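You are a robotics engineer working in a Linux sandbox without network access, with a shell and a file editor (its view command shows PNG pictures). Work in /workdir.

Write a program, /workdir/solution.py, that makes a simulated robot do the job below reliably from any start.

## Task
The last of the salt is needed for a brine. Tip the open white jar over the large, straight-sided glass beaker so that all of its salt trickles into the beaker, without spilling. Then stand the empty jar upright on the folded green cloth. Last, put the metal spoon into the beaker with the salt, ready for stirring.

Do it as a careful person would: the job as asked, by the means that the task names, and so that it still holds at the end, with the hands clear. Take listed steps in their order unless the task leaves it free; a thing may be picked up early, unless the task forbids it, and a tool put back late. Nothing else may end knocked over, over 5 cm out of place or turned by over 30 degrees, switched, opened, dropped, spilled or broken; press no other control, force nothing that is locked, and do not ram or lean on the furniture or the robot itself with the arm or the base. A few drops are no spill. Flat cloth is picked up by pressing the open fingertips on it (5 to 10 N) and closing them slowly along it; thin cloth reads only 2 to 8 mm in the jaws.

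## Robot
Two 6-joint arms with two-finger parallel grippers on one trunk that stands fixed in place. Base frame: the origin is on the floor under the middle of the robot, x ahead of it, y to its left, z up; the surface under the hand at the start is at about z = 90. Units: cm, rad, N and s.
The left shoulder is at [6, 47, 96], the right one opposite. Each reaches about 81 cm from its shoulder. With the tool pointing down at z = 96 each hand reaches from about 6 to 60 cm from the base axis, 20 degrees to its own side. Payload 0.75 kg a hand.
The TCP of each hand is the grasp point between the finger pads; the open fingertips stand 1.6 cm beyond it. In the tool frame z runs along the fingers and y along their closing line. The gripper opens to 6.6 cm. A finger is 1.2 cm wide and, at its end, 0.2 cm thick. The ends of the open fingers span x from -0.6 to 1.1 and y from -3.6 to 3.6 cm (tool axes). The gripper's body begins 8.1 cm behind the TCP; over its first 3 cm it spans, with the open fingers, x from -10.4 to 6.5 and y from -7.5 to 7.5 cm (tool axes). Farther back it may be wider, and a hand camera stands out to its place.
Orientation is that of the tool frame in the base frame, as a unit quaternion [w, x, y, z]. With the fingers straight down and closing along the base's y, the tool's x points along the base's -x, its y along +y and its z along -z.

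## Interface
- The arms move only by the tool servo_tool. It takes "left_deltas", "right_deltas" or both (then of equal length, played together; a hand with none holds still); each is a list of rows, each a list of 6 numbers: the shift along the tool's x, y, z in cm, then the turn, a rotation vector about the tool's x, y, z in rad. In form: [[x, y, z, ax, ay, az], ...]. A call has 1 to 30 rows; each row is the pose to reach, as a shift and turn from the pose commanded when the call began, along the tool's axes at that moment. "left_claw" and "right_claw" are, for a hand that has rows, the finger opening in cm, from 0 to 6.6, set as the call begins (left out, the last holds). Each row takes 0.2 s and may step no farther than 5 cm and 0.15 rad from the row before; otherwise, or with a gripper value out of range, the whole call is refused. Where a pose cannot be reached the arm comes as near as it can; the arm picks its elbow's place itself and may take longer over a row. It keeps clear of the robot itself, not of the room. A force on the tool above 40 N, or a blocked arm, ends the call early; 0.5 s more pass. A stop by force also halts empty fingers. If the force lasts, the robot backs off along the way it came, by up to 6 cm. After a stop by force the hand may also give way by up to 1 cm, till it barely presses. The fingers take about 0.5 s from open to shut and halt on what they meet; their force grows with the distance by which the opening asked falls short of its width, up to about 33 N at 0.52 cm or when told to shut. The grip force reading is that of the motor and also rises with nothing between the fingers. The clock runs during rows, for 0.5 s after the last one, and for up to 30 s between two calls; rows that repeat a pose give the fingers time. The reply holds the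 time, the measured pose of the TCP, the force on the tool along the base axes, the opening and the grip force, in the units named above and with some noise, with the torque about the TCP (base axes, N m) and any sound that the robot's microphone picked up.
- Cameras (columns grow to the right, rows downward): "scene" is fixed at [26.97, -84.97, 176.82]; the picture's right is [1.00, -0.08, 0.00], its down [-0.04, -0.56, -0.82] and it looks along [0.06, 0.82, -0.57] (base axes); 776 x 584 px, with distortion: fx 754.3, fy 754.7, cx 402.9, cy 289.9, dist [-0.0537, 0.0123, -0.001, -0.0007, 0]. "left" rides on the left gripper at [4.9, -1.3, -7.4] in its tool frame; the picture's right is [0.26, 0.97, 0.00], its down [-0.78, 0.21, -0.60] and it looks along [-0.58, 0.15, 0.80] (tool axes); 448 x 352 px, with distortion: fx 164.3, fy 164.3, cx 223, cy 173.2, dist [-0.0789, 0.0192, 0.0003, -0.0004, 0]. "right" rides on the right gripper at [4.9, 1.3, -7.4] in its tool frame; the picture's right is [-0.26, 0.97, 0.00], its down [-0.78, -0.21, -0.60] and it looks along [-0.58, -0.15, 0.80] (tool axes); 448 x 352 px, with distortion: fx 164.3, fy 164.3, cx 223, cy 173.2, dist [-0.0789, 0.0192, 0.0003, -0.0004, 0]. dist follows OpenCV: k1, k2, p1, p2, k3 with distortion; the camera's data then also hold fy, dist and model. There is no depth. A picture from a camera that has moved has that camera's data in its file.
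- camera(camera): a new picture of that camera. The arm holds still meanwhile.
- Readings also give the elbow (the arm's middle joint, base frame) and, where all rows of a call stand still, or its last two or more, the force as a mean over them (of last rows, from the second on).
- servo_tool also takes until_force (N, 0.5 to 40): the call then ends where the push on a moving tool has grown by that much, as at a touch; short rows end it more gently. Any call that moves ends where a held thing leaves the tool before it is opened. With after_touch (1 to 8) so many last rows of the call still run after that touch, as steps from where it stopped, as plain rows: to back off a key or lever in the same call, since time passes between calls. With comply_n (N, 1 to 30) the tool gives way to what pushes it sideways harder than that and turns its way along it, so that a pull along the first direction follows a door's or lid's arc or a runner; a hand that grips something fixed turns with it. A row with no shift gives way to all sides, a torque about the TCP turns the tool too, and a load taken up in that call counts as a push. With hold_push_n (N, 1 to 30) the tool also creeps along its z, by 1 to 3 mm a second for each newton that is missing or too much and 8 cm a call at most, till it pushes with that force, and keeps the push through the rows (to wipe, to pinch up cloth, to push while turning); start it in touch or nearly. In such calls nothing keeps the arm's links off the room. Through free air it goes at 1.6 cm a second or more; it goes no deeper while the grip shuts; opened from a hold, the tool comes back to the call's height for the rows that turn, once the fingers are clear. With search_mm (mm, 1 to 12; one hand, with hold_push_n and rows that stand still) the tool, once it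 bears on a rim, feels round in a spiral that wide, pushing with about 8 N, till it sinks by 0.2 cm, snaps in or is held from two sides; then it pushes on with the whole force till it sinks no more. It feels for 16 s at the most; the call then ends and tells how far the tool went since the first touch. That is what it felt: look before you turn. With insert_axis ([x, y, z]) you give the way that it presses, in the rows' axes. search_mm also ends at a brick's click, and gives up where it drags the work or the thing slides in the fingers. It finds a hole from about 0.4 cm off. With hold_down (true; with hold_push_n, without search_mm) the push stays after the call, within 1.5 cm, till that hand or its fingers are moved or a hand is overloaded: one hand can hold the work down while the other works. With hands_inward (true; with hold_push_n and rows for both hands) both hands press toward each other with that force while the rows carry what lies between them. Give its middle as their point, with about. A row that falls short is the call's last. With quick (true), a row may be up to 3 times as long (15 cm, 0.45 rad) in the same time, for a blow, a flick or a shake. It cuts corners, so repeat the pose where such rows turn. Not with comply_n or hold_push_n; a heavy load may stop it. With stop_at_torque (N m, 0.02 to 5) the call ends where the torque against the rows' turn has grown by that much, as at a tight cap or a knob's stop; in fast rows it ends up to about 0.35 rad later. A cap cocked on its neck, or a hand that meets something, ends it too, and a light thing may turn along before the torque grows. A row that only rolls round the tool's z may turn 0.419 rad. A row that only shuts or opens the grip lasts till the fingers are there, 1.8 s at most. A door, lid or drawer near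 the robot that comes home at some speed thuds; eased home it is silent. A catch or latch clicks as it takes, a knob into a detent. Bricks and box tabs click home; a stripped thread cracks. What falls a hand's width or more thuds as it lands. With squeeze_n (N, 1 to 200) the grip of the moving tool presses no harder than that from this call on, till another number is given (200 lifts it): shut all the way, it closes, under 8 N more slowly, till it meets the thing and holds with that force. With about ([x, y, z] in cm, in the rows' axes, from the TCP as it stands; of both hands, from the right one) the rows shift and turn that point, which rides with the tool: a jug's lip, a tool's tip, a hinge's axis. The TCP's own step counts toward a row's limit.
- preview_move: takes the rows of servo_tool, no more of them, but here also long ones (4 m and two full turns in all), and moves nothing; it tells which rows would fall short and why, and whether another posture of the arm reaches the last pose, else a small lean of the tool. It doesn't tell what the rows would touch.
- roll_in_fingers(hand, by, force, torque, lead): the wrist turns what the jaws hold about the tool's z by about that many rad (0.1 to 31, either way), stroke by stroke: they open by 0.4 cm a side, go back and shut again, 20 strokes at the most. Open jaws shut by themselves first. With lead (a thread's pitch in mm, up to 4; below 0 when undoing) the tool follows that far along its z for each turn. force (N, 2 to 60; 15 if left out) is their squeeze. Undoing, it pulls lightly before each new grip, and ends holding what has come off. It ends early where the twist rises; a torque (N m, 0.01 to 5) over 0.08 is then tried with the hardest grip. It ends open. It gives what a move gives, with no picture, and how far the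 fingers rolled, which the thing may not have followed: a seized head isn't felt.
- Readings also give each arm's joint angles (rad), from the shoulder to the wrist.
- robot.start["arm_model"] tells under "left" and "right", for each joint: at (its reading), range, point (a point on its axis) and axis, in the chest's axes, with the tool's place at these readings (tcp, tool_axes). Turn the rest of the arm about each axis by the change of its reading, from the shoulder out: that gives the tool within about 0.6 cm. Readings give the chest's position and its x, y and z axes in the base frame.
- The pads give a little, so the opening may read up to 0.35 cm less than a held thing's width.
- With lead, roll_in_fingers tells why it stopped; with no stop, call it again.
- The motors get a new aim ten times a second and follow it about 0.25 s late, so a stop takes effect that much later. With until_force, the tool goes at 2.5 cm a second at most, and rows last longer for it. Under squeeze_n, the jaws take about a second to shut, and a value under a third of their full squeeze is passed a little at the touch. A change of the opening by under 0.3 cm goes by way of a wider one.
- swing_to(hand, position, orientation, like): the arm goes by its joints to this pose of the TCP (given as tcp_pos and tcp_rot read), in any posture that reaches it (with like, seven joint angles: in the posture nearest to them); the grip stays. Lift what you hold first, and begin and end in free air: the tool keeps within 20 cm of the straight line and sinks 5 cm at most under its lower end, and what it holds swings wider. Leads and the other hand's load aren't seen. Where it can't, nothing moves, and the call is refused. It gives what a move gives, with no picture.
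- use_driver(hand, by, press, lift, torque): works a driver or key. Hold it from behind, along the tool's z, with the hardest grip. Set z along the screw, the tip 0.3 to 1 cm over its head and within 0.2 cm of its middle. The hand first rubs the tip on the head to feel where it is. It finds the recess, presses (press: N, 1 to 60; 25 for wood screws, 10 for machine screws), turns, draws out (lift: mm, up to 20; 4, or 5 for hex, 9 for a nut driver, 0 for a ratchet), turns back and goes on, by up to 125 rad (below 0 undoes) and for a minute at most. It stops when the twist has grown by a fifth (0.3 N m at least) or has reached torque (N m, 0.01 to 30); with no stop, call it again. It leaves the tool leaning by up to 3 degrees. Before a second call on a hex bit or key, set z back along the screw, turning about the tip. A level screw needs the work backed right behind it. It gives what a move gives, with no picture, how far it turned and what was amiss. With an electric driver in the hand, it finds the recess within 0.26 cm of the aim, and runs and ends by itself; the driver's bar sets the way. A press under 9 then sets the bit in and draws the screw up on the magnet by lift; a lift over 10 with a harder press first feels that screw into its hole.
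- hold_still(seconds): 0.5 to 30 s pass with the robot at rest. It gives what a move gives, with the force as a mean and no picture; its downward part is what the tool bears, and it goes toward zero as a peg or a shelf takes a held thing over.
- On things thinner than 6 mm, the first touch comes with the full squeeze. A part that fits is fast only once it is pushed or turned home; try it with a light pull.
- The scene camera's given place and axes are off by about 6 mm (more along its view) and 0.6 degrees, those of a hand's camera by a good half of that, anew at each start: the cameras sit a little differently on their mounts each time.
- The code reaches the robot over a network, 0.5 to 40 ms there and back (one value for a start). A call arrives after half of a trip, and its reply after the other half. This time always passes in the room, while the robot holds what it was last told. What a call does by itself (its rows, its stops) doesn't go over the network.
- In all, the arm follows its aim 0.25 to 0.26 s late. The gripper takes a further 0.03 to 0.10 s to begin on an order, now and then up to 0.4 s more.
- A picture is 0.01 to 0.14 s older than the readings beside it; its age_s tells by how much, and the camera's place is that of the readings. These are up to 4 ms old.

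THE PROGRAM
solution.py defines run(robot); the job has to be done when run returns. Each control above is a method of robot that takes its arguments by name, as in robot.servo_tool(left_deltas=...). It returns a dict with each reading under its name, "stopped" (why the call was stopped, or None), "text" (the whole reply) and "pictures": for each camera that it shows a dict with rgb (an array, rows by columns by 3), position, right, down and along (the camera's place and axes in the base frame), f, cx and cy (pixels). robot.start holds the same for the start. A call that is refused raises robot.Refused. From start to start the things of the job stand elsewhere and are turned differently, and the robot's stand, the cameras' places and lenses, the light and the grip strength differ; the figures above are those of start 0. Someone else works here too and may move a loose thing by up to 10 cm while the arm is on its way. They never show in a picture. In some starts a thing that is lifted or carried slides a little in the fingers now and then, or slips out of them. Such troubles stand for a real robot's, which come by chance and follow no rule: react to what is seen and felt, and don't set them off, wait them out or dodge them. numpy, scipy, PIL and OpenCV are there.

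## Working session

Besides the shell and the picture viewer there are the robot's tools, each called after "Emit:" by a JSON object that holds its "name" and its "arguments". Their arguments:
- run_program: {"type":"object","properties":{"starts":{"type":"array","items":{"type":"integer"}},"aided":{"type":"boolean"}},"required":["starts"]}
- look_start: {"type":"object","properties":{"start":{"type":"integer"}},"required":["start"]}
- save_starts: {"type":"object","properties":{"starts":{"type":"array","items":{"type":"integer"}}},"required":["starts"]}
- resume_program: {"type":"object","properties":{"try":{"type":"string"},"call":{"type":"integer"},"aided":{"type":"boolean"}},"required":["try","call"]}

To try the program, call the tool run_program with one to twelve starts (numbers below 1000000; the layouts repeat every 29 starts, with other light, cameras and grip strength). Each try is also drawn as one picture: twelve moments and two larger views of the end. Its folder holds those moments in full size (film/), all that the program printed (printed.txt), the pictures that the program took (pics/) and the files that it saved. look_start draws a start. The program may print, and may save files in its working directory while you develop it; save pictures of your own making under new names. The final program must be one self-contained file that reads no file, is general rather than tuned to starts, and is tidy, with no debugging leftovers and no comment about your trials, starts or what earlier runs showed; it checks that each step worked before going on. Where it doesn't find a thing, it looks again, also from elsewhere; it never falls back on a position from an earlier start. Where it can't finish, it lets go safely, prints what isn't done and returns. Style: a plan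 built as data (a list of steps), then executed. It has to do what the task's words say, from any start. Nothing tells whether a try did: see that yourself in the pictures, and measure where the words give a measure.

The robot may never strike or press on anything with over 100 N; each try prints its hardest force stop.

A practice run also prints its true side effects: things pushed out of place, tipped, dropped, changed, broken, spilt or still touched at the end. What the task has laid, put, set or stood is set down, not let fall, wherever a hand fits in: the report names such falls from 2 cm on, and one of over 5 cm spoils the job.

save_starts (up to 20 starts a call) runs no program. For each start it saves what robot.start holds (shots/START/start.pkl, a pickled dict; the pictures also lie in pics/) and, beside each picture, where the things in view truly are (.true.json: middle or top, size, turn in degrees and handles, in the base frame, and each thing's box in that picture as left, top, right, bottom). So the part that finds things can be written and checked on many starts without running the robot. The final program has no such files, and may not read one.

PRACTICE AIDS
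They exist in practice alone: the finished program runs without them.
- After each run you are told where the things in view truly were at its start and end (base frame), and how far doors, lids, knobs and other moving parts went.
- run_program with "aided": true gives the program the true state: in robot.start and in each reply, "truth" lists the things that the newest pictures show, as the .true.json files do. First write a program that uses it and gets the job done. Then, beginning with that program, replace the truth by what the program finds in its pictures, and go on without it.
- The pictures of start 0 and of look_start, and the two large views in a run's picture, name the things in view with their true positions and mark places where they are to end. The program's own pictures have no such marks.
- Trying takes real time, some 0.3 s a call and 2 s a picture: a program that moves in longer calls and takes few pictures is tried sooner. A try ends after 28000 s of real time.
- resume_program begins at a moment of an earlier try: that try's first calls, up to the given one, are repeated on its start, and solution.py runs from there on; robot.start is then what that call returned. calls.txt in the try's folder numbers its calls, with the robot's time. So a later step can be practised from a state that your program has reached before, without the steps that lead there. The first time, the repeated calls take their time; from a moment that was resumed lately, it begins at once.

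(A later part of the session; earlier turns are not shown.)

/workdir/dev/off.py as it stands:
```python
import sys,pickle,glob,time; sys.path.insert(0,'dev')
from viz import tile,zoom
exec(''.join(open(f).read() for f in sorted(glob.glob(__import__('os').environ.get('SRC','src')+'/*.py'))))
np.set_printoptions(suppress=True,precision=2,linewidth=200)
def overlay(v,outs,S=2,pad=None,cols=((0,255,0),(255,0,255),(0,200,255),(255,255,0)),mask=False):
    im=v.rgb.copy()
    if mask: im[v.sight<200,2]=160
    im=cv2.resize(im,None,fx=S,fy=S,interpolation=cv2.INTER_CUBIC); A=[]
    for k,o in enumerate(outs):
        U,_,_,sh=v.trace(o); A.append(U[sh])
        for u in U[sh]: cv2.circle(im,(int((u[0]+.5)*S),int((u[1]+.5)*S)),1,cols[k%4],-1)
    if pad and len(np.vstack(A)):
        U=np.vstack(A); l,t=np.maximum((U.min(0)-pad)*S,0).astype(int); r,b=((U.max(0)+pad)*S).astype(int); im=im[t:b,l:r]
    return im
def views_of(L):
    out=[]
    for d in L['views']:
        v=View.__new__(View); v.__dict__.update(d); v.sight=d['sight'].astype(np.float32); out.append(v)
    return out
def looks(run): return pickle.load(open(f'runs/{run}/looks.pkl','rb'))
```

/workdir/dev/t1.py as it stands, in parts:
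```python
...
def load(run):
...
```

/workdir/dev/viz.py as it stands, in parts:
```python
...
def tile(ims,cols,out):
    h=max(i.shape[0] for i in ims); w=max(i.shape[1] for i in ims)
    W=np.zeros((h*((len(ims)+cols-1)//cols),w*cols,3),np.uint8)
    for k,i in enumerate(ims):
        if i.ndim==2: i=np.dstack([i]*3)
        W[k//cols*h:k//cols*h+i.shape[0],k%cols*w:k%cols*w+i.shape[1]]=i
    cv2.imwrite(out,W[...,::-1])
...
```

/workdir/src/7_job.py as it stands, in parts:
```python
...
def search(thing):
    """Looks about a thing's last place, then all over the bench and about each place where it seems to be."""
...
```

View /workdir/pics/v.png

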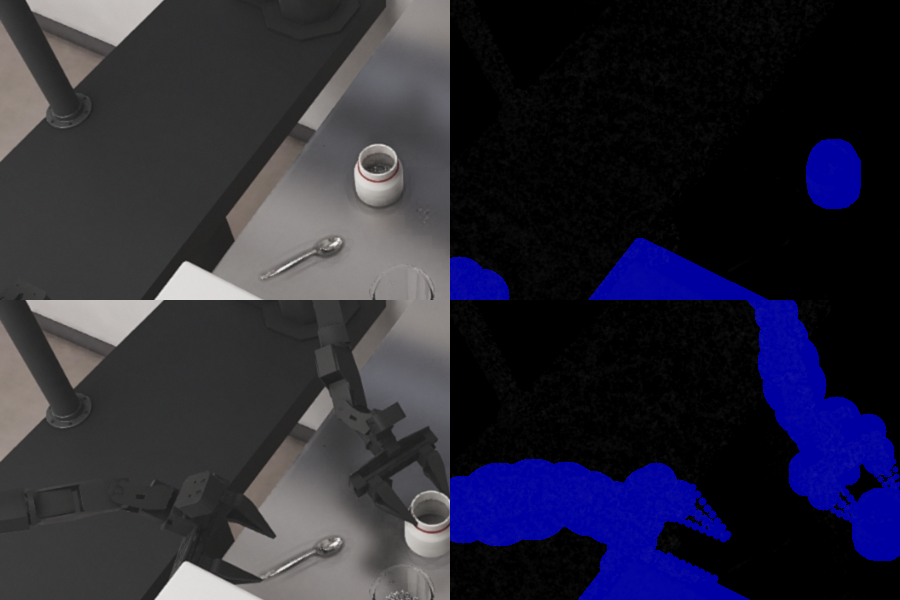

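```bash
cd /workdir && cat > /tmp/v.py <<'E'
exec(open('dev/off.py').read())
Ls=looks('022_start121'); L=[L for L in Ls if L['k']==130][0]; V=views_of(L)
tile([cv2.resize(V[0].rgb,(468,352)),V[1].rgb,V[2].rgb],3,'pics/v.png')
E
python3 /tmp/v.py; sed -n 140,329p src/3_vision.py
```

```text
        free = cv2.erode(cv2.remap(self.sight, *maps, cv2.INTER_NEAREST), np.ones((7, 7)))
        found = cv2.createLineSegmentDetector().detect(flat)[0]
        ends = np.zeros((0, 2, 2)) if found is None else found.reshape(-1, 2, 2).astype(float)
        ends = ends[(length(ends[:, 0] - ends[:, 1]) > 18) & (sample(free, ends.mean(1)) > 25)]
        rays = unit(np.dstack([(ends - lens[:2, 2]) / lens.diagonal()[:2], np.ones(ends.shape[:2])]))
        return (unit(np.cross(rays[:, 0], rays[:, 1])), unit(rays.sum(1)),
                np.hypot(0.006, 0.4 / length(ends[:, 0] - ends[:, 1])))


# ---------------------------------------------------------------- the outlines of things

Outline = namedtuple("Outline", "points tangents kinds shown")
EDGE, FAINT, BRIGHT, RED, BLANK = range(5)


def round_outline(top, frame, eye, rims, sides):
    """Outline of a turned body, seen from eye. Its circles are given as (radius, depth under the top)."""
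    top, axis = top[..., None, :], frame[..., None, :, 2]
    height = dot(eye - top, axis)
    aside = eye - top - height[..., None] * axis
    far, front = length(aside) + 1e-9, unit(aside)
    flank = np.cross(axis, front)
    parts = []

    def outward(angle):
        return np.cos(angle)[..., None] * front + np.sin(angle)[..., None] * flank

    for (radius, depth), whole, count, kind, shown in rims(height / np.hypot(height, far)):
        extent = np.full(far.shape, np.pi) if whole else np.arccos(np.minimum(radius / far, 1))
        angle = extent * np.linspace(-1, 1, 2 * count + 1)[1::2]
        parts.append((top - depth * axis + radius * outward(angle), outward(angle + np.pi / 2), kind,
                      shown & (extent > 0.6)))
    for (start, end, count, kind), sign in itertools.product(sides, (1, -1)):
        radius, depth = np.linspace(start, end, count).T
        slope = (end[0] - start[0]) / (end[1] - start[1])
        cosine = (start[0] - slope * (height + start[1])) / far
        out = outward(sign * np.arccos(np.clip(cosine, -1, 1)))
        points = top - depth[:, None] * axis + radius[:, None] * out
        parts.append((points, np.broadcast_to(slope * out - axis, points.shape), kind, np.abs(cosine) < 0.8))
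    return Outline(np.concatenate([p[0] for p in parts], -2), np.concatenate([p[1] for p in parts], -2),
                   np.concatenate([np.full(p[0].shape[-2], p[2]) for p in parts]),
                   np.concatenate([np.broadcast_to(p[3], p[0].shape[:-1]) for p in parts], -1))


def jar_outline(top, frame, eye):
    def rims(elevation):
        return [((3.24, 1.54), False, 26, RED, True),
                ((2.96, 0.04), True, 28, BRIGHT, elevation > 0.2),
                ((NECK_RADIUS - 0.03, 0.0), False, 18, EDGE, elevation < 0.02),
                ((JAR_RADIUS - 0.07, 7.85), False, 12, EDGE, True)]
    return round_outline(top, frame, eye, rims, [((NECK_RADIUS, 0.3), (NECK_RADIUS, 1.1), 3, EDGE),
                                                 ((JAR_RADIUS, 3.4), (JAR_RADIUS, 7.4), 9, EDGE)])


def beaker_outline(top, frame, eye):
    def rims(elevation):
        return [((RIM_RADIUS, 0.1), True, 36, FAINT, elevation > 0.15),
                ((RIM_RADIUS, 0.1), False, 12, FAINT, elevation <= 0.15),
                ((BEAKER_RADIUS - 0.1, BEAKER_HEIGHT - 0.1), False, 12, FAINT, True)]
    return round_outline(top, frame, eye, rims, [((BEAKER_RADIUS, 2), (BEAKER_RADIUS, 10.4), 14, FAINT)])


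def wire(line, spacing, kind=EDGE):
    """Evenly spaced points along a polyline, with their tangents and kind."""
    line = np.array(line, float)
    run = np.r_[0, np.cumsum(length(np.diff(line, axis=0)))]
    marks = np.arange(spacing / 2, run[-1], spacing)
    return (resample(line, run, marks), unit(resample(line, run, marks + 0.2) - resample(line, run, marks - 0.2)),
            np.full(len(marks), kind))


def wire_outline(wires, origin, frame):
    points, tangents, kinds = (np.concatenate(part) for part in zip(*wires))
    return Outline(origin[..., None, :] + points @ transposed(frame), tangents @ transposed(frame),
                   kinds, np.ones(len(kinds), bool))


# The lying spoon's edge as (along it, half width, height). Past its ends there should be no edge.
SPOON_HANDLE = np.array([(-7, 0, 0.25), (-6.75, 0.37, 0.25), (-5.5, 0.4, 0.22), (-3, 0.33, 0.48), (0, 0.23, 1.15),
                         (1.3, 0.19, 1.35), (2.1, 0.22, 1.35)])
SPOON_BOWL = np.array([(2.3, 0.37, 1.35), (2.8, 0.87, 1.25), (3.6, 1.3, 1.15), (4.6, 1.47, 1.05), (5.6, 1.28, 1),
                       (6.4, 0.9, 1), (6.85, 0.47, 1), (7, 0, 1)])
SPOON_WIRES = [wire(np.multiply(line, [1, sign, 1]), spacing, kind) for sign in (1, -1) for line, spacing, kind in [
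    (SPOON_HANDLE, 0.6, EDGE), (SPOON_BOWL, 0.35, EDGE),
    ([(-8.5, 0.3, 0), (-11.5, 0.3, 0)], 0.75, BLANK), ([(8.5, 0.3, 0.6), (11.5, 0.3, 0.6)], 0.75, BLANK)]]


def spoon_outline(origin, frame, _):
    return wire_outline(SPOON_WIRES, origin, frame)


# The balance, from the middle of its foot: the boxes that hold it, and its plainest edges.
BALANCE_BOXES = np.array([[(-6.1, -10.2, 0), (18.3, 10.2, 37.5)], [(-18.3, -10.2, 0), (-14, 10.2, 6)],
                          [(-14, -10.2, 0), (-10, 10.2, 7.4)], [(-10, -10.2, 0), (-6, 10.2, 9)],
                          [(-9, -9, 23), (0, -3, 38.5)]])
BALANCE_WIRES = [wire(line, 2.5) for line in [
    [(-5.9, -10, 37), (-5.9, 10, 37), (17.6, 10, 37), (17.6, -10, 37), (-5.9, -10, 37)],
    [(-5.5, 10.1, 8.6), (-17.3, 10.1, 4.3), (-17.3, -10.1, 4.3), (-5.5, -10.1, 8.6), (-5.5, 10.1, 8.6)],
    [(-5.2, 9.5, 10), (-5.2, 9.5, 35)]]]
BALANCE_LEFT_WIRES = [wire([(-5, 10, 0), (17, 10, 0)], 2.5), wire([(16.9, 9.7, 7), (16.9, 9.7, 35)], 2.5)]


def balance_outline(origin, frame, eye):
    from_left = eye[1] > np.median(origin[..., 1]) + 15
    return wire_outline(BALANCE_WIRES + (BALANCE_LEFT_WIRES if from_left else []), origin, frame)


# ---------------------------------------------------------------- fitting

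def solve(misfit, start, prior, spread, tolerances):
    """Robust least squares with a prior. misfit maps rows of parameters to rows of errors."""
    x, nudge = np.array(start, float), 1e-3 * spread
    for tolerance in tolerances:
        errors = misfit(x + np.vstack([0 * nudge, np.diag(nudge)]))
        slopes = (errors[1:] - errors[0]) / nudge[:, None]
        weighted = slopes / (1 + (errors[0] / tolerance) ** 2) ** 2
        information = weighted @ slopes.T + np.diag(spread ** -2.0)
        x = x - np.linalg.solve(information, weighted @ errors[0] + (x - prior) / spread ** 2)
    return x, np.linalg.inv(information)


def likeness(view, outline, slack):
    """For each pose of an outline: how well the picture bears it out (up to 1), and what share of it is in sight."""
    pixels, normals, scale, shown = view.trace(outline)
    sigma = np.clip(slack * np.median(scale[..., 0]), 0.3, 8)
    marks = view.on_lines(pixels, normals, sigma)
    ring = outline.kinds == RED
    if ring.any():
        red, at = blurred(np.clip(view.red / 0.25, 0, 1.3), sigma), pixels[..., ring, :]
        off = normals[..., ring, :] * (0.6 * scale[..., ring, None] + 1.5 * sigma + 1)
        marks[..., ring] = 1.5 * (sample(red, at) - np.maximum(sample(red, at + off), sample(red, at - off))) - 0.3
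    blank = outline.kinds == BLANK
    marks[..., blank] = -2.5 * np.maximum(marks[..., blank] - 0.1, 0)
    count = np.sum(outline.shown & ~blank, -1) + 1e-9
    return (marks * shown).sum(-1) / count, (shown & ~blank).sum(-1) / count


def edge_offsets(view, outline, reach):
    """How far along its normal each point of an outline lies from its edge in the picture, and how surely."""
    pixels, normals, scale, shown = view.trace(outline)
    offsets = np.arange(-reach, reach + 0.1, 0.5)

    def profile(image, shift):
        return sample(image, pixels[:, None] + (offsets + shift)[..., None] * normals[:, None], np.nan)

    def step(shift):
        return np.abs(profile(view.grey, shift + 1) - profile(view.grey, shift - 1))

    def ridge(image, wide):
        return (sum(profile(image, k * wide / 3) for k in (-1, 0, 1)) / 3
                - (profile(image, wide) + profile(image, -wide)) / 2)

    wide = 0.25 * scale[:, None]
    strength = np.nan_to_num(np.choose(outline.kinds[:, None], [
        step(0) / 0.08, (step(-1) + step(0) + step(1)) / 0.15,
        ridge(view.grey, wide + 1) / 0.07, ridge(view.red, wide + 2) / 0.1, 0]))
    before, at, after = strength[:, :-2], strength[:, 1:-1], strength[:, 2:]
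    peaks = np.maximum(at, 0) * (at >= before) * (at > after)
    best = np.arange(len(at)), (np.sqrt(peaks) * np.exp(-0.4 * (offsets[1:-1] / reach) ** 2)).argmax(1)
    between = (before - after)[best] / np.minimum((before - 2 * at + after)[best], -1e-6) / 4
    return (pixels + (offsets[1:-1][best[1]] + np.clip(between, -0.25, 0.25))[:, None] * normals, normals,
            np.clip(peaks[best] - 0.15, 0, 1) * shown)


Fit = namedtuple("Fit", "view origin frame covariance quality share")


def fit(view, shape, origin, frame, spread):
    """Draw a shape onto the edges near it; spread tells how far it may shift and turn on each axis."""
    def posed(x):
        return origin + x[..., :3], rotation(x[..., 3:]) @ frame

    x, scale = np.zeros(6), view.focal / length(origin - view.position)
    for reach in (0.35, 0.2, 0.12):
        reach = np.ceil(1.5 + reach * scale)
        targets, normals, sure = edge_offsets(view, shape(*posed(x), view.position), reach)

        def misfit(rows):
            return dot(view.project(shape(*posed(rows), view.position).points) - targets, normals) * np.sqrt(sure)
        x, covariance = solve(misfit, x, 0, spread, [reach, reach / 2, reach / 3])
    support, share = likeness(view, shape(*posed(x), view.position), 0.03)
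    return Fit(view, *posed(x), covariance[:3, :3], support / max(share, 1e-6), share)


def fit_near(view, shape, origin, frame, doubt, spread):
    """Fit a shape that may be as much as doubt away from where it is thought to be."""
    steps = np.linspace(-doubt, doubt, 9)
    shifts = grid(steps, steps, steps[::4]) @ view.axes.T
    support, share = likeness(view, shape(origin + shifts, frame, view.position), doubt / 8)
    return fit(view, shape, origin + shifts[(support - 0.2 * share - 0.02 * length(shifts)).argmax()], frame, spread)
```

View /workdir/pics/v.png

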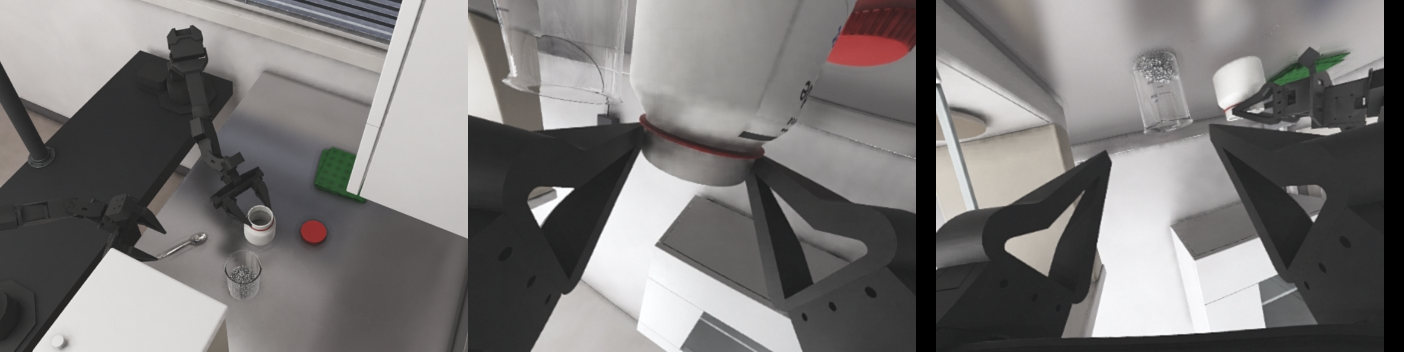

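```bash
cd /workdir && cat > /tmp/sl.py <<'E'
import glob,pickle,numpy as np,re
for d in sorted(glob.glob('runs/0[12]*')):
    try: t=open(d+'/printed.txt').read()
    except: continue
    if not re.search(r'(jar|salt)[^\n]*(left the tool|slipped)',t): continue
    log=pickle.load(open(d+'/log.pkl','rb')); prev=None
    for k,(n,a,r) in enumerate(log):
        if isinstance(r,dict) and 'left_width' in r:
            if r.get('stopped') and 'left the tool' in r['stopped']:
                s='left' if '(left' in r['stopped'] else 'right'
                if prev[s+'_width']>5: print(d[5:],k,s,prev[s+'_tcp_pos'],r[s+'_tcp_pos'],re.findall(r'sound.*',r['text']),t.splitlines()[-1][:8])
            prev=r
E
python3 /tmp/sl.py; cat src/4_calibration.py; cat dev/stress.py dev/drop.py | head -60
```

```text
010_start10 65 left [40.0, 11.53, 98.16] [39.92, 11.43, 101.83] [] Not done
011_start4 29 left [41.06, 19.32, 98.11] [40.96, 19.4, 101.47] [] Done: th
014_start40 34 right [37.9, -10.01, 101.34] [50.11, -11.5, 112.7] [] Not done
014_start41 102 left [38.46, -18.84, 98.67] [38.36, -18.83, 102.45] [] Not done
017_start31 40 left [42.34, 17.56, 102.09] [46.73, 6.86, 106.45] [] Done: th
020_start14 33 left [32.46, 18.32, 101.65] [45.74, 6.38, 107.98] [] Done: th
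020_start15 29 left [30.31, 10.49, 97.2] [30.46, 10.56, 100.62] [] Done: th
020_start28 27 left [35.18, 5.88, 98.54] [35.08, 5.87, 102.07] [] Done: th
021_start103 105 left [45.03, -15.18, 101.56] [45.97, -1.16, 106.1] [] Done: th
021_start107 45 left [43.25, -4.94, 113.71] [42.28, -5.74, 115.06] [] Done: th
022_start115 63 left [45.58, -3.33, 111.98] [49.37, 15.55, 108.61] [] Not done


# ---------------------------------------------------------------- calibration

FINGER_EDGES = np.array([[(1.69, 2.11, -2.67), (0.87, 0.4, 1.33)], [(0.7, 0, 1.64), (0.0, 0, 1.64)],
                         [(-0.14, 0, 1.64), (-2.63, 0.69, -5.17)]])
OFFSET_SPREAD = np.array([3, 1.3, 1.7, 5, 3.5, 5]) * DEG
CAMERA_SLOT = {"left": slice(0, 6), "right": slice(6, 12), "scene": slice(12, 18)}


def camera_mount(view, arm):
    """Place and axes of a hand's camera in its tool frame, refined by where it sees the fingers."""
    tcp, axes = forward(arm.side, arm.reading)
    place, frame = (view.position - tcp) @ axes, axes.T @ view.axes
    along = np.linspace(FINGER_EDGES[:, 0], FINGER_EDGES[:, 1], 21)
    points, ahead = (np.vstack([finger(along[1 + sign * k::2][:10].reshape(-1, 3), arm.width, sign)
                                for sign in (1, -1)]) for k in (0, 1))

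    def project(x, points):
        return view.pixels((points - place - x[..., None, :3]) @ rotation(x[..., 3:]) @ frame)

    def rise(pixels, normals, gap):
        inside, outside = (sample(view.grey, pixels + sign * gap * normals, 9) for sign in (-1, 1))
        return (outside - inside) * (inside < np.log(95)) * (outside < 9)

    x = np.zeros(6)
    shifts = grid(*[np.arange(-1.2, 1.3, 0.12)] * 3, [0], [0], [0])
    normals = across(project(x, ahead) - project(x, points))
    x = shifts[np.clip(rise(project(shifts, points), normals, 2.5), -0.4, 0.4).sum(1).argmax()]
    for reach in (5, 3, 2):
        pixels = project(x, points)
        normals = across(project(x, ahead) - pixels)
        offsets = np.arange(-reach, reach + 0.1, 0.25)[:, None]
        edge = rise(pixels[:, None] + offsets * normals[:, None], normals[:, None], 1)
        targets, clear = pixels + (offsets[edge.argmax(1)] + 0.3) * normals, edge.max(1) > 0.2
        x, _ = solve(lambda rows: 2 * clear * dot(project(rows, points) - targets, normals),
                     x, 0, np.repeat([0.3, 0.004], 3), [3 * reach, 2 * reach, reach])
    return place + x[:3], rotation(x[3:]) @ frame


class Calibration:
    """Adjusts the joint offsets, the scene camera and the places of things to all that has been seen.

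    The edges of the room run along the base axes, which shows how a camera is turned; things of
    known height that are seen from several sides show where it is.
    """

    def __init__(self, arms, views):
        self.arms = arms
        self.mounts = {side: camera_mount(views[side], arm) for side, arm in arms.items()}
        self.mounts["scene"] = views["scene"].position, views["scene"].axes
        self.values = np.zeros(18)
        self.spread = np.r_[OFFSET_SPREAD, OFFSET_SPREAD, [0.7] * 3, [0.6 * DEG] * 3]
        self.shots, self.lines, self.sightings = [], {}, {}

    def camera_pose(self, camera, reading, values):
        (place, frame), own = self.mounts[camera], values[..., CAMERA_SLOT[camera]]
        if camera == "scene":
            return place + own[..., :3], rotation(own[..., 3:]) @ frame
        tcp, axes = forward(camera, reading + own)
        return tcp + axes @ place, axes @ frame

    def register(self, view):
        """Give the view the number of its camera's posture, and its place by what is known so far."""
        reading = self.arms[view.camera].reading if view.camera in self.arms else np.zeros(6)
        same = [camera == view.camera and np.abs(reading - then).max() < 0.0015 for camera, then in self.shots]
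        view.shot = (same + [True]).index(True)
        if not any(same):
            self.shots.append((view.camera, reading))
        self.place(view)

    def place(self, view):
        view.position, view.axes = self.camera_pose(*self.shots[view.shot], self.values)

    def add_lines(self, view):
        if view.shot not in self.lines:
            self.lines[view.shot] = view.straight_lines()

    def new_mark(self, origin):
        """A place on the bench to be adjusted; returns where among the values its x and y begin."""
        self.values, self.spread = np.r_[self.values, origin[:2]], np.r_[self.spread, 5, 5]
        return len(self.values) - 2

    def add_sighting(self, mark, height, vagueness, seen):
        view = seen.view
        local = (seen.origin - view.position) @ view.axes
        covariance = 3 * view.axes.T @ seen.covariance @ view.axes + 1e-4 * np.outer(local, local)
        covariance += vagueness ** 2 * np.eye(3)
        self.sightings[view.shot, mark] = height, local, np.linalg.cholesky(np.linalg.inv(covariance))

    def misfit(self, rows):
        poses = [self.camera_pose(camera, reading, rows) for camera, reading in self.shots]
        errors = []
        for shot, (normals, rays, spread) in self.lines.items():
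            to_base = transposed(poses[shot][1])
            skew = np.abs(normals @ to_base) / np.sqrt(np.maximum(1 - (rays @ to_base) ** 2, 0.01))
            errors.append(skew.min(-1) / spread)
        for (shot, mark), (height, local, weights) in self.sightings.items():
            position, axes = poses[shot]
            expected = np.einsum("ri,rij->rj", at_height(rows[:, mark:mark + 2], height) - position, axes)
            errors.append((expected - local) @ weights)
        return np.hstack(errors)

    def adjust(self, views, rough=False):
        lines = sum(len(spread) for *_, spread in self.lines.values())
        tolerances = [np.r_[np.full(lines, t), np.full(3 * len(self.sightings), 2 * t)]
                      for t in ((12, 9, 7, 5, 4, 3, 2.5, 2, 2, 1.5, 1.5, 1.5) if rough else (3, 2, 1.5, 1.5))]
        prior = np.r_[np.zeros(18), self.values[18:]]
        self.values, _ = solve(self.misfit, self.values, prior, self.spread, tolerances)
        for side, arm in self.arms.items():
            arm.offsets = self.values[CAMERA_SLOT[side]].copy()
        for view in views:
            self.place(view)

def _run(robot):
    job=Job(robot); job.carry_out(PLAN[0]); sp=job.spoon; F=open('stress.txt','w'); SQ=[200]
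    call=job.link.call
    def call2(c,**a):
        if any(k.endswith('_claw') for k in a): a['squeeze_n']=SQ[0] if 0 in (a.get('left_claw'),a.get('right_claw')) else 200
        return call(c,**a)
    job.link.call=call2
    for n,sq in enumerate(([10,200]*4)[int(robot.start['left_tcp_pos'][0]*100)%2:][:6]):
        SQ[0]=sq; o=f'{sq}: '; job.attempts[:]=0
        try:
            if sp.holder: job.lay_spoon_down()
            job.pick_up_spoon()
            it=sp.as_taken; arm=sp.holder
            o+=f'{arm.side[0]} {((FINGERTIP-it[0])@it[1])[0]:.1f}/{np.arcsin(it[1][2,0])/DEG:.0f}/{np.arcsin(it[1][2,1])/DEG:.0f}/{np.sign(it[1][0,0]):.0f} F{job.link.reply[arm.side+"_finger_force"]} w{arm.width}'
            tcp,axes,cost=job.dips(sp.in_tool); home=arm.glide(arm.pose[0]+3*UP)
            shift=level(arm.pose[0]-job.beaker.origin)*.6
            for k in range(3):
                arm.begin(tcp[:,:1]+shift,axes[:,:1],cost,job.bench.obstacles(arm),job.bench.obstacles(arm)); o+=f' {arm.width}'
                arm.travel([home],job.bench.obstacles(arm)); o+=f' {arm.width}'
            job.lay_spoon_down()
        except Trouble as t:
            o+=f' !{str(t)[:100].split("there: ")[-1]}'; job.recover()
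        print(o,file=F,flush=True)
# spoon dropped anywhere near its way to the beaker: can the spoon step be done?
import sys; __name__='x'; exec(open('dev/mock.py').read())
def drop(s,seed):
    W=truth(s); rng=np.random.default_rng(seed*100+s); W['jar']=at_height(W['cloth'],100.3)
    bal=box(W['balance']+[-18.3,-10.2,-50],W['balance']+[18.3,10.2,50])
    while True:
        p=at_height(W['spoon']+rng.uniform(0,1.1)*(W['beaker']-W['spoon'])+rng.normal(0,5,3),90); yaw=rng.uniform(-np.pi,np.pi)
        sp=p+np.linspace(-7,7,15)[:,None]*heading(yaw); r=np.r_[[.4]*10,1,1.4,1.4,1,.3]
        if (length(level(sp-W['beaker']))-r).min()>4.05 and (bal(sp)-r).min()>0 and sp[:,0].min()>23.5: break
    W['spoon'],W['yaw']=p,yaw; gap=(length(level(sp-W['beaker']))).min()-4
    R=Robot(s,W); LOG.clear(); out=io.StringIO(); t=time.process_time()
    with contextlib.redirect_stdout(out):
        j=Job(R); j.carry_out(PLAN[0]); ok=j.carry_out(PLAN[4])
    txt=out.getvalue().strip().split('\n')
    return ok and txt==[''],f"{s} {seed} {ok} S{p[:2].round()} y{yaw/DEG:.0f} B{W['beaker'][:2].round()} gap{gap:.1f} bal{bal(sp).min():.0f} cpu{time.process_time()-t:.0f} {' '.join(LOG[:3])} {sorted(set(x.split(': ',1)[-1][:40] for x in txt))}"
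if sys.argv[0].endswith('drop.py'):
  n=0
  for s in eval(sys.argv[1]):
    for seed in eval(sys.argv[2]):
        ok,line=drop(s,seed); n+=1
        if not ok or len(sys.argv)>3: print(line,flush=True)
  print(n,'trials')
```

```bash
cd /workdir && sort runs/014_start40/printed.txt | uniq -c | cut -c1-150; python3 - <<'E'
import pickle
for r,a in(('014_start40',34),('017_start31',40),('020_start14',33)):
    log=pickle.load(open(f'runs/{r}/log.pkl','rb'))
    for n,_,x in log[a-2:a+6]:
        if isinstance(x,dict):
            for t in x.get('truth') or []:
                if t['name']=='salt jar': print(r,n,t['centre'],end=';')
    print()
print(t)
E
sed -n 1,200p dev/mock.py | cut -c1-260
```

```text
      1 Not done: put the spoon into the beaker; take the hands away.
      1 To pour the salt into the beaker: the arm has no clear way to tip the jar over the beaker.
      1 To pour the salt into the beaker: the beaker is nowhere to be seen.
      1 To pour the salt into the beaker: the right arm did not get there: stopped in row 13 (right hand): the held thing left the tool; the commanded
      1 To put the spoon into the beaker: the right arm did not get there: stopped in row 9 (right hand): the held thing left the tool; the commanded 
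      7 To put the spoon into the beaker: the right arm has no clear way there.
      3 To set down what is held: the right arm has no clear way there.
      1 To stand the jar on the cloth: the jar is no longer where it was.
014_start40 camera [36.3, -7.3, 97.5];014_start40 servo_tool [36.3, -7.3, 97.5];014_start40 servo_tool [44.1, -7.6, 94.1];014_start40 servo_tool [44.1, -7.6, 94.1];014_start40 swing_to [44.1, -7.6, 94.1];014_start40 servo_tool [44.1, -7.6, 94.1];014_start40 servo_tool [44.1, -7.6, 94.1];014_start40 camera [44.1, -7.6, 94.1];
017_start31 camera [44.3, 19.5, 97.4];017_start31 camera [44.3, 19.5, 97.4];017_start31 servo_tool [46.1, 14.9, 94.1];017_start31 servo_tool [46.1, 14.9, 94.1];017_start31 swing_to [46.1, 14.9, 94.1];017_start31 servo_tool [46.1, 14.9, 94.1];017_start31 servo_tool [46.1, 14.9, 94.1];017_start31 camera [46.1, 14.9, 94.1];
020_start14 camera [32.5, 17.7, 97.4];020_start14 camera [32.5, 17.7, 97.4];020_start14 servo_tool [39.2, 10.4, 94.1];020_start14 servo_tool [39.2, 10.4, 94.1];020_start14 swing_to [39.2, 10.4, 94.1];020_start14 servo_tool [39.2, 10.4, 94.1];020_start14 servo_tool [39.2, 10.4, 94.1];020_start14 camera [39.2, 10.4, 94.1];
{'name': 'analytical balance weighing pan', 'centre': [47.0, -35.0, 97.0], 'moves': 'slides', 'axis': [0.0, 0.0, -1.0], 'now': -0.0, 'shut_open': [0.0, 0.1]}
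# kinematic stand-in for the simulator: tests planning logic only
import sys,json,io; exec(open('dev/off.py').read())
def truth(s):
    T={}
    for c in ('scene','left','right'): T.update({x['name']:x for x in json.load(open(f'shots/{s}/pics/000_{c}.true.json'))['things']})
    g=lambda n,z:at_height(T[n]['centre'],z)
    return dict(jar=g('salt jar',JAR.height),beaker=g('large beaker',BEAKER.height),cloth=g('folded cleaning cloth',92.),spoon=g('sample spoon',90.),balance=g('analytical balance',90.),yaw=T['sample spoon']['yaw']*DEG)
def free(W):
    sp=W['spoon']+np.linspace(-7,7,8)[:,None]*heading(W['yaw']); bal=box(W['balance']+[-18.3,-10.2,-50],W['balance']+[18.3,10.2,50])
    d=lambda a,b:length(level(a-b)).min()
    return (d(W['jar'],W['beaker'])>9.5 and d(W['jar'],sp)>5.5 and d(W['beaker'],sp)>5.5 and bal(sp).min()>2 and bal(W['jar'])>5 and bal(W['beaker'])>5.3
        and min(d(W['cloth'],W[k]) for k in('jar','beaker'))>14 and d(W['cloth'],sp)>11 and sp[:,0].min()>23.5 and min(W['jar'][0],W['beaker'][0])>27 and W['cloth'][0]>30 and W['cloth'][1]<52)
class Robot:
    class Refused(Exception): pass
    def __init__(s,start,W):
        s.start=dict(pickle.load(open(f'shots/{start}/start.pkl','rb'))); s.W=W; s.r=dict(s.start); s.t=0; s.calls=0
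        s.aim={k:np.delete(s.r[k+'_joint angles'],2)*JOINT_SIGN[k] for k in SHOULDER}; s.held={}
    def done(s,k,qs):
        qs=np.reshape(qs,(-1,6)); s.aim[k]=qs[-1]; s.r=dict(s.r); s.calls+=1; a=s.job.left if k=='left' else s.job.right
        q=np.delete(s.r[k+'_joint angles'],2)*JOINT_SIGN[k]
        for x,sg,fr in zip(qs,*a.softness(qs)): q=np.clip(q,x+sg-a.trim-fr,x+sg-a.trim+fr)
        o,f=forward(k,q); n=s.held.get(k); P=hand_balls(s.r[k+'_width'])[:,:3]
        if n: P=np.vstack([P,load_balls(JAR if n[0]=='jar' else SPOON,*n[1:])[:,:3]])
        pen=90+2*(length(level(o-s.W['cloth']))<8)-(o+P@f.T)[:,2].min()
        if pen>0: q=inverse(k,o+pen*UP,f,np.sign(q[4]))
        s.r[k+'_joint angles']=np.insert(q*JOINT_SIGN[k],2,0); s.r.update(stopped=None,text='',time_s=round(s.t,1)); return s.r
    def swing_to(s,hand,position,orientation,like): s.t+=1.5; return s.done(hand,np.delete(like,2)*JOINT_SIGN[hand])
    def hold_still(s,seconds): s.t+=seconds; return s.r
    def servo_tool(s,**a):
        k='left' if 'left_deltas' in a else 'right'; rows=np.array(a[k+'_deltas']); o,f=forward(k,s.aim[k]); W=s.W
        q=inverse(k,o+rows[:,:3]@f.T,f@rotation(rows[:,3:]),np.sign(s.aim[k][4])); assert np.isfinite(q).all(); s.t+=.2*len(rows)+.5
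        r=s.done(k,q)
        if k+'_claw' in a:
            w=a[k+'_claw']; o,f=forward(k,np.delete(r[k+'_joint angles'],2)*JOINT_SIGN[k])
            if w==0:
                if length(o-W['jar'])<2.5: w=6.1; s.held[k]=('jar',(W['jar']-o)@f,f.T)
                elif length(o-W['spoon'])<7: w=.7; s.held[k]=('spoon',(W['spoon']-o)@f,f.T@turn(2,W['yaw']))
            elif k in s.held:
                n,p,fr=s.held.pop(k); p=o+f@p
                if n=='jar': W[n]=at_height(p,JAR.height+2*(length(level(p-W['cloth']))<8))
                elif p[2]>94: W['in']=True; W[n]=p
                else: W[n]=at_height(p,90); W['yaw']=bearing((f@fr)[:,0])
            r[k+'_width']=w
        return r
def _init(b,link,arms):
    b.link,b.arms,b.searched_out=link,arms,False; b.things=b.balance,b.jar,b.beaker,b.spoon=list(map(Thing,(BALANCE,JAR,BEAKER,SPOON))); b.patches=b.cloth,b.lid=Patch('cloth',1,9,2),Patch('lid',0,3,1.5); b.views=[]
def _look(b,cameras=(),wanted=(),doubt=.8,earlier=()):
    W=b.link.robot.W; b.cloth.origin,b.cloth.seen=W['cloth'],True
    class V: sight=np.zeros(3); camera='left'
    class U: camera='right'
    b.views=[V]
    for th in b.things:
        if th.holder:
            tcp,axes=th.holder.pose; th.origin,th.frame=tcp+axes@th.in_tool[0],axes@th.in_tool[1]
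        elif (th in wanted or th.standing) and not(th is b.spoon and W.get('in')):
            th.origin,th.mark,th.seen_from=W[th.name],1,np.eye(3)
            if th is b.spoon: th.frame=turn(2,W['yaw'])
        else: continue
        th.seen=[] if th.holder else [Fit(x,th.origin,th.frame,np.eye(3),1,1) for x in(V,U)]
Bench.__init__=_init; Bench.look=_look; Bench.snap=lambda *a:None
Job.salt_is_in_beaker=lambda j:j.tipped
View_=0; speckle=lambda *a:0.5; leaning_handle=lambda *a:1
LOG=[]
def note(cls,name,fmt):
    f=getattr(cls,name)
    def g(s,*a,**k):
        t=time.process_time(); r=f(s,*a,**k); LOG.append(fmt(s,r,a)); return r
    setattr(cls,name,g)
def _g(j,r,a):
    it=a[1].in_tool
    return f'{a[0].side[0]}{a[1].name[0].upper()}'+(f' {((FINGERTIP-it[0])@it[1])[0]:.1f}/{np.arcsin(it[1][2,0])/DEG:.0f}/{np.arcsin(it[1][2,1])/DEG:.0f} dip{j.best_dip(a[0],it).cost:.0f}' if a[1].name=='spoon' else '')
note(Job,'grip',_g)
note(Job,'pour',lambda j,r,a:(lambda b:f'P{b[0]:.0f}:{b[1][1]/DEG:.0f}/{b[1][2]}')(j.best_pour(j.jar.holder,j.jar.in_tool)))
_ji=Job.__init__
def _jinit(j,robot): _ji(j,robot); robot.job=j
Job.__init__=_jinit
PLAN=[Step(p.goal,[getattr(Job,a.__name__) for a in p.actions],getattr(Job,p.check.__name__),min(p.tries,3)) for p in PLAN]
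def trial(s,seed=None,which=None):
    W=truth(s); what=''
    if seed is not None:
        rng=np.random.default_rng(seed*100+s); k=which or rng.choice(['jar','beaker','spoon','cloth'])
        for _ in range(300):
            V=dict(W); V[k]=W[k]+rng.uniform(4,10)*heading(rng.uniform(0,7))
            if k=='spoon': V['yaw']=W['yaw']+rng.uniform(-.5,.5)
            if free(V): W=V; what=f'{k}->{V[k][:2].round(0)}'; break
    R=Robot(s,W); LOG.clear(); out=io.StringIO(); t=time.process_time()
    with contextlib.redirect_stdout(out): run(R)
    txt=out.getvalue().strip().split('\n')
    return R,txt,f"{s} {seed} {what} t{R.t:.0f} cpu{time.process_time()-t:.0f} {' '.join(LOG[:7])} {sorted(set(x.split(': ',1)[-1][:60] for x in txt[:-1]))} {txt[-1][:8]}"
if __name__=='__main__':
    for s in eval(sys.argv[1]):
        for seed in eval(sys.argv[2]) if len(sys.argv)>2 else [None]:
            R,txt,line=trial(s,seed,sys.argv[3] if len(sys.argv)>3 else None)
            if __import__('os').environ.get('ALL') or len(txt)>1 or not txt[-1].startswith('Done'): print(line,flush=True)
```

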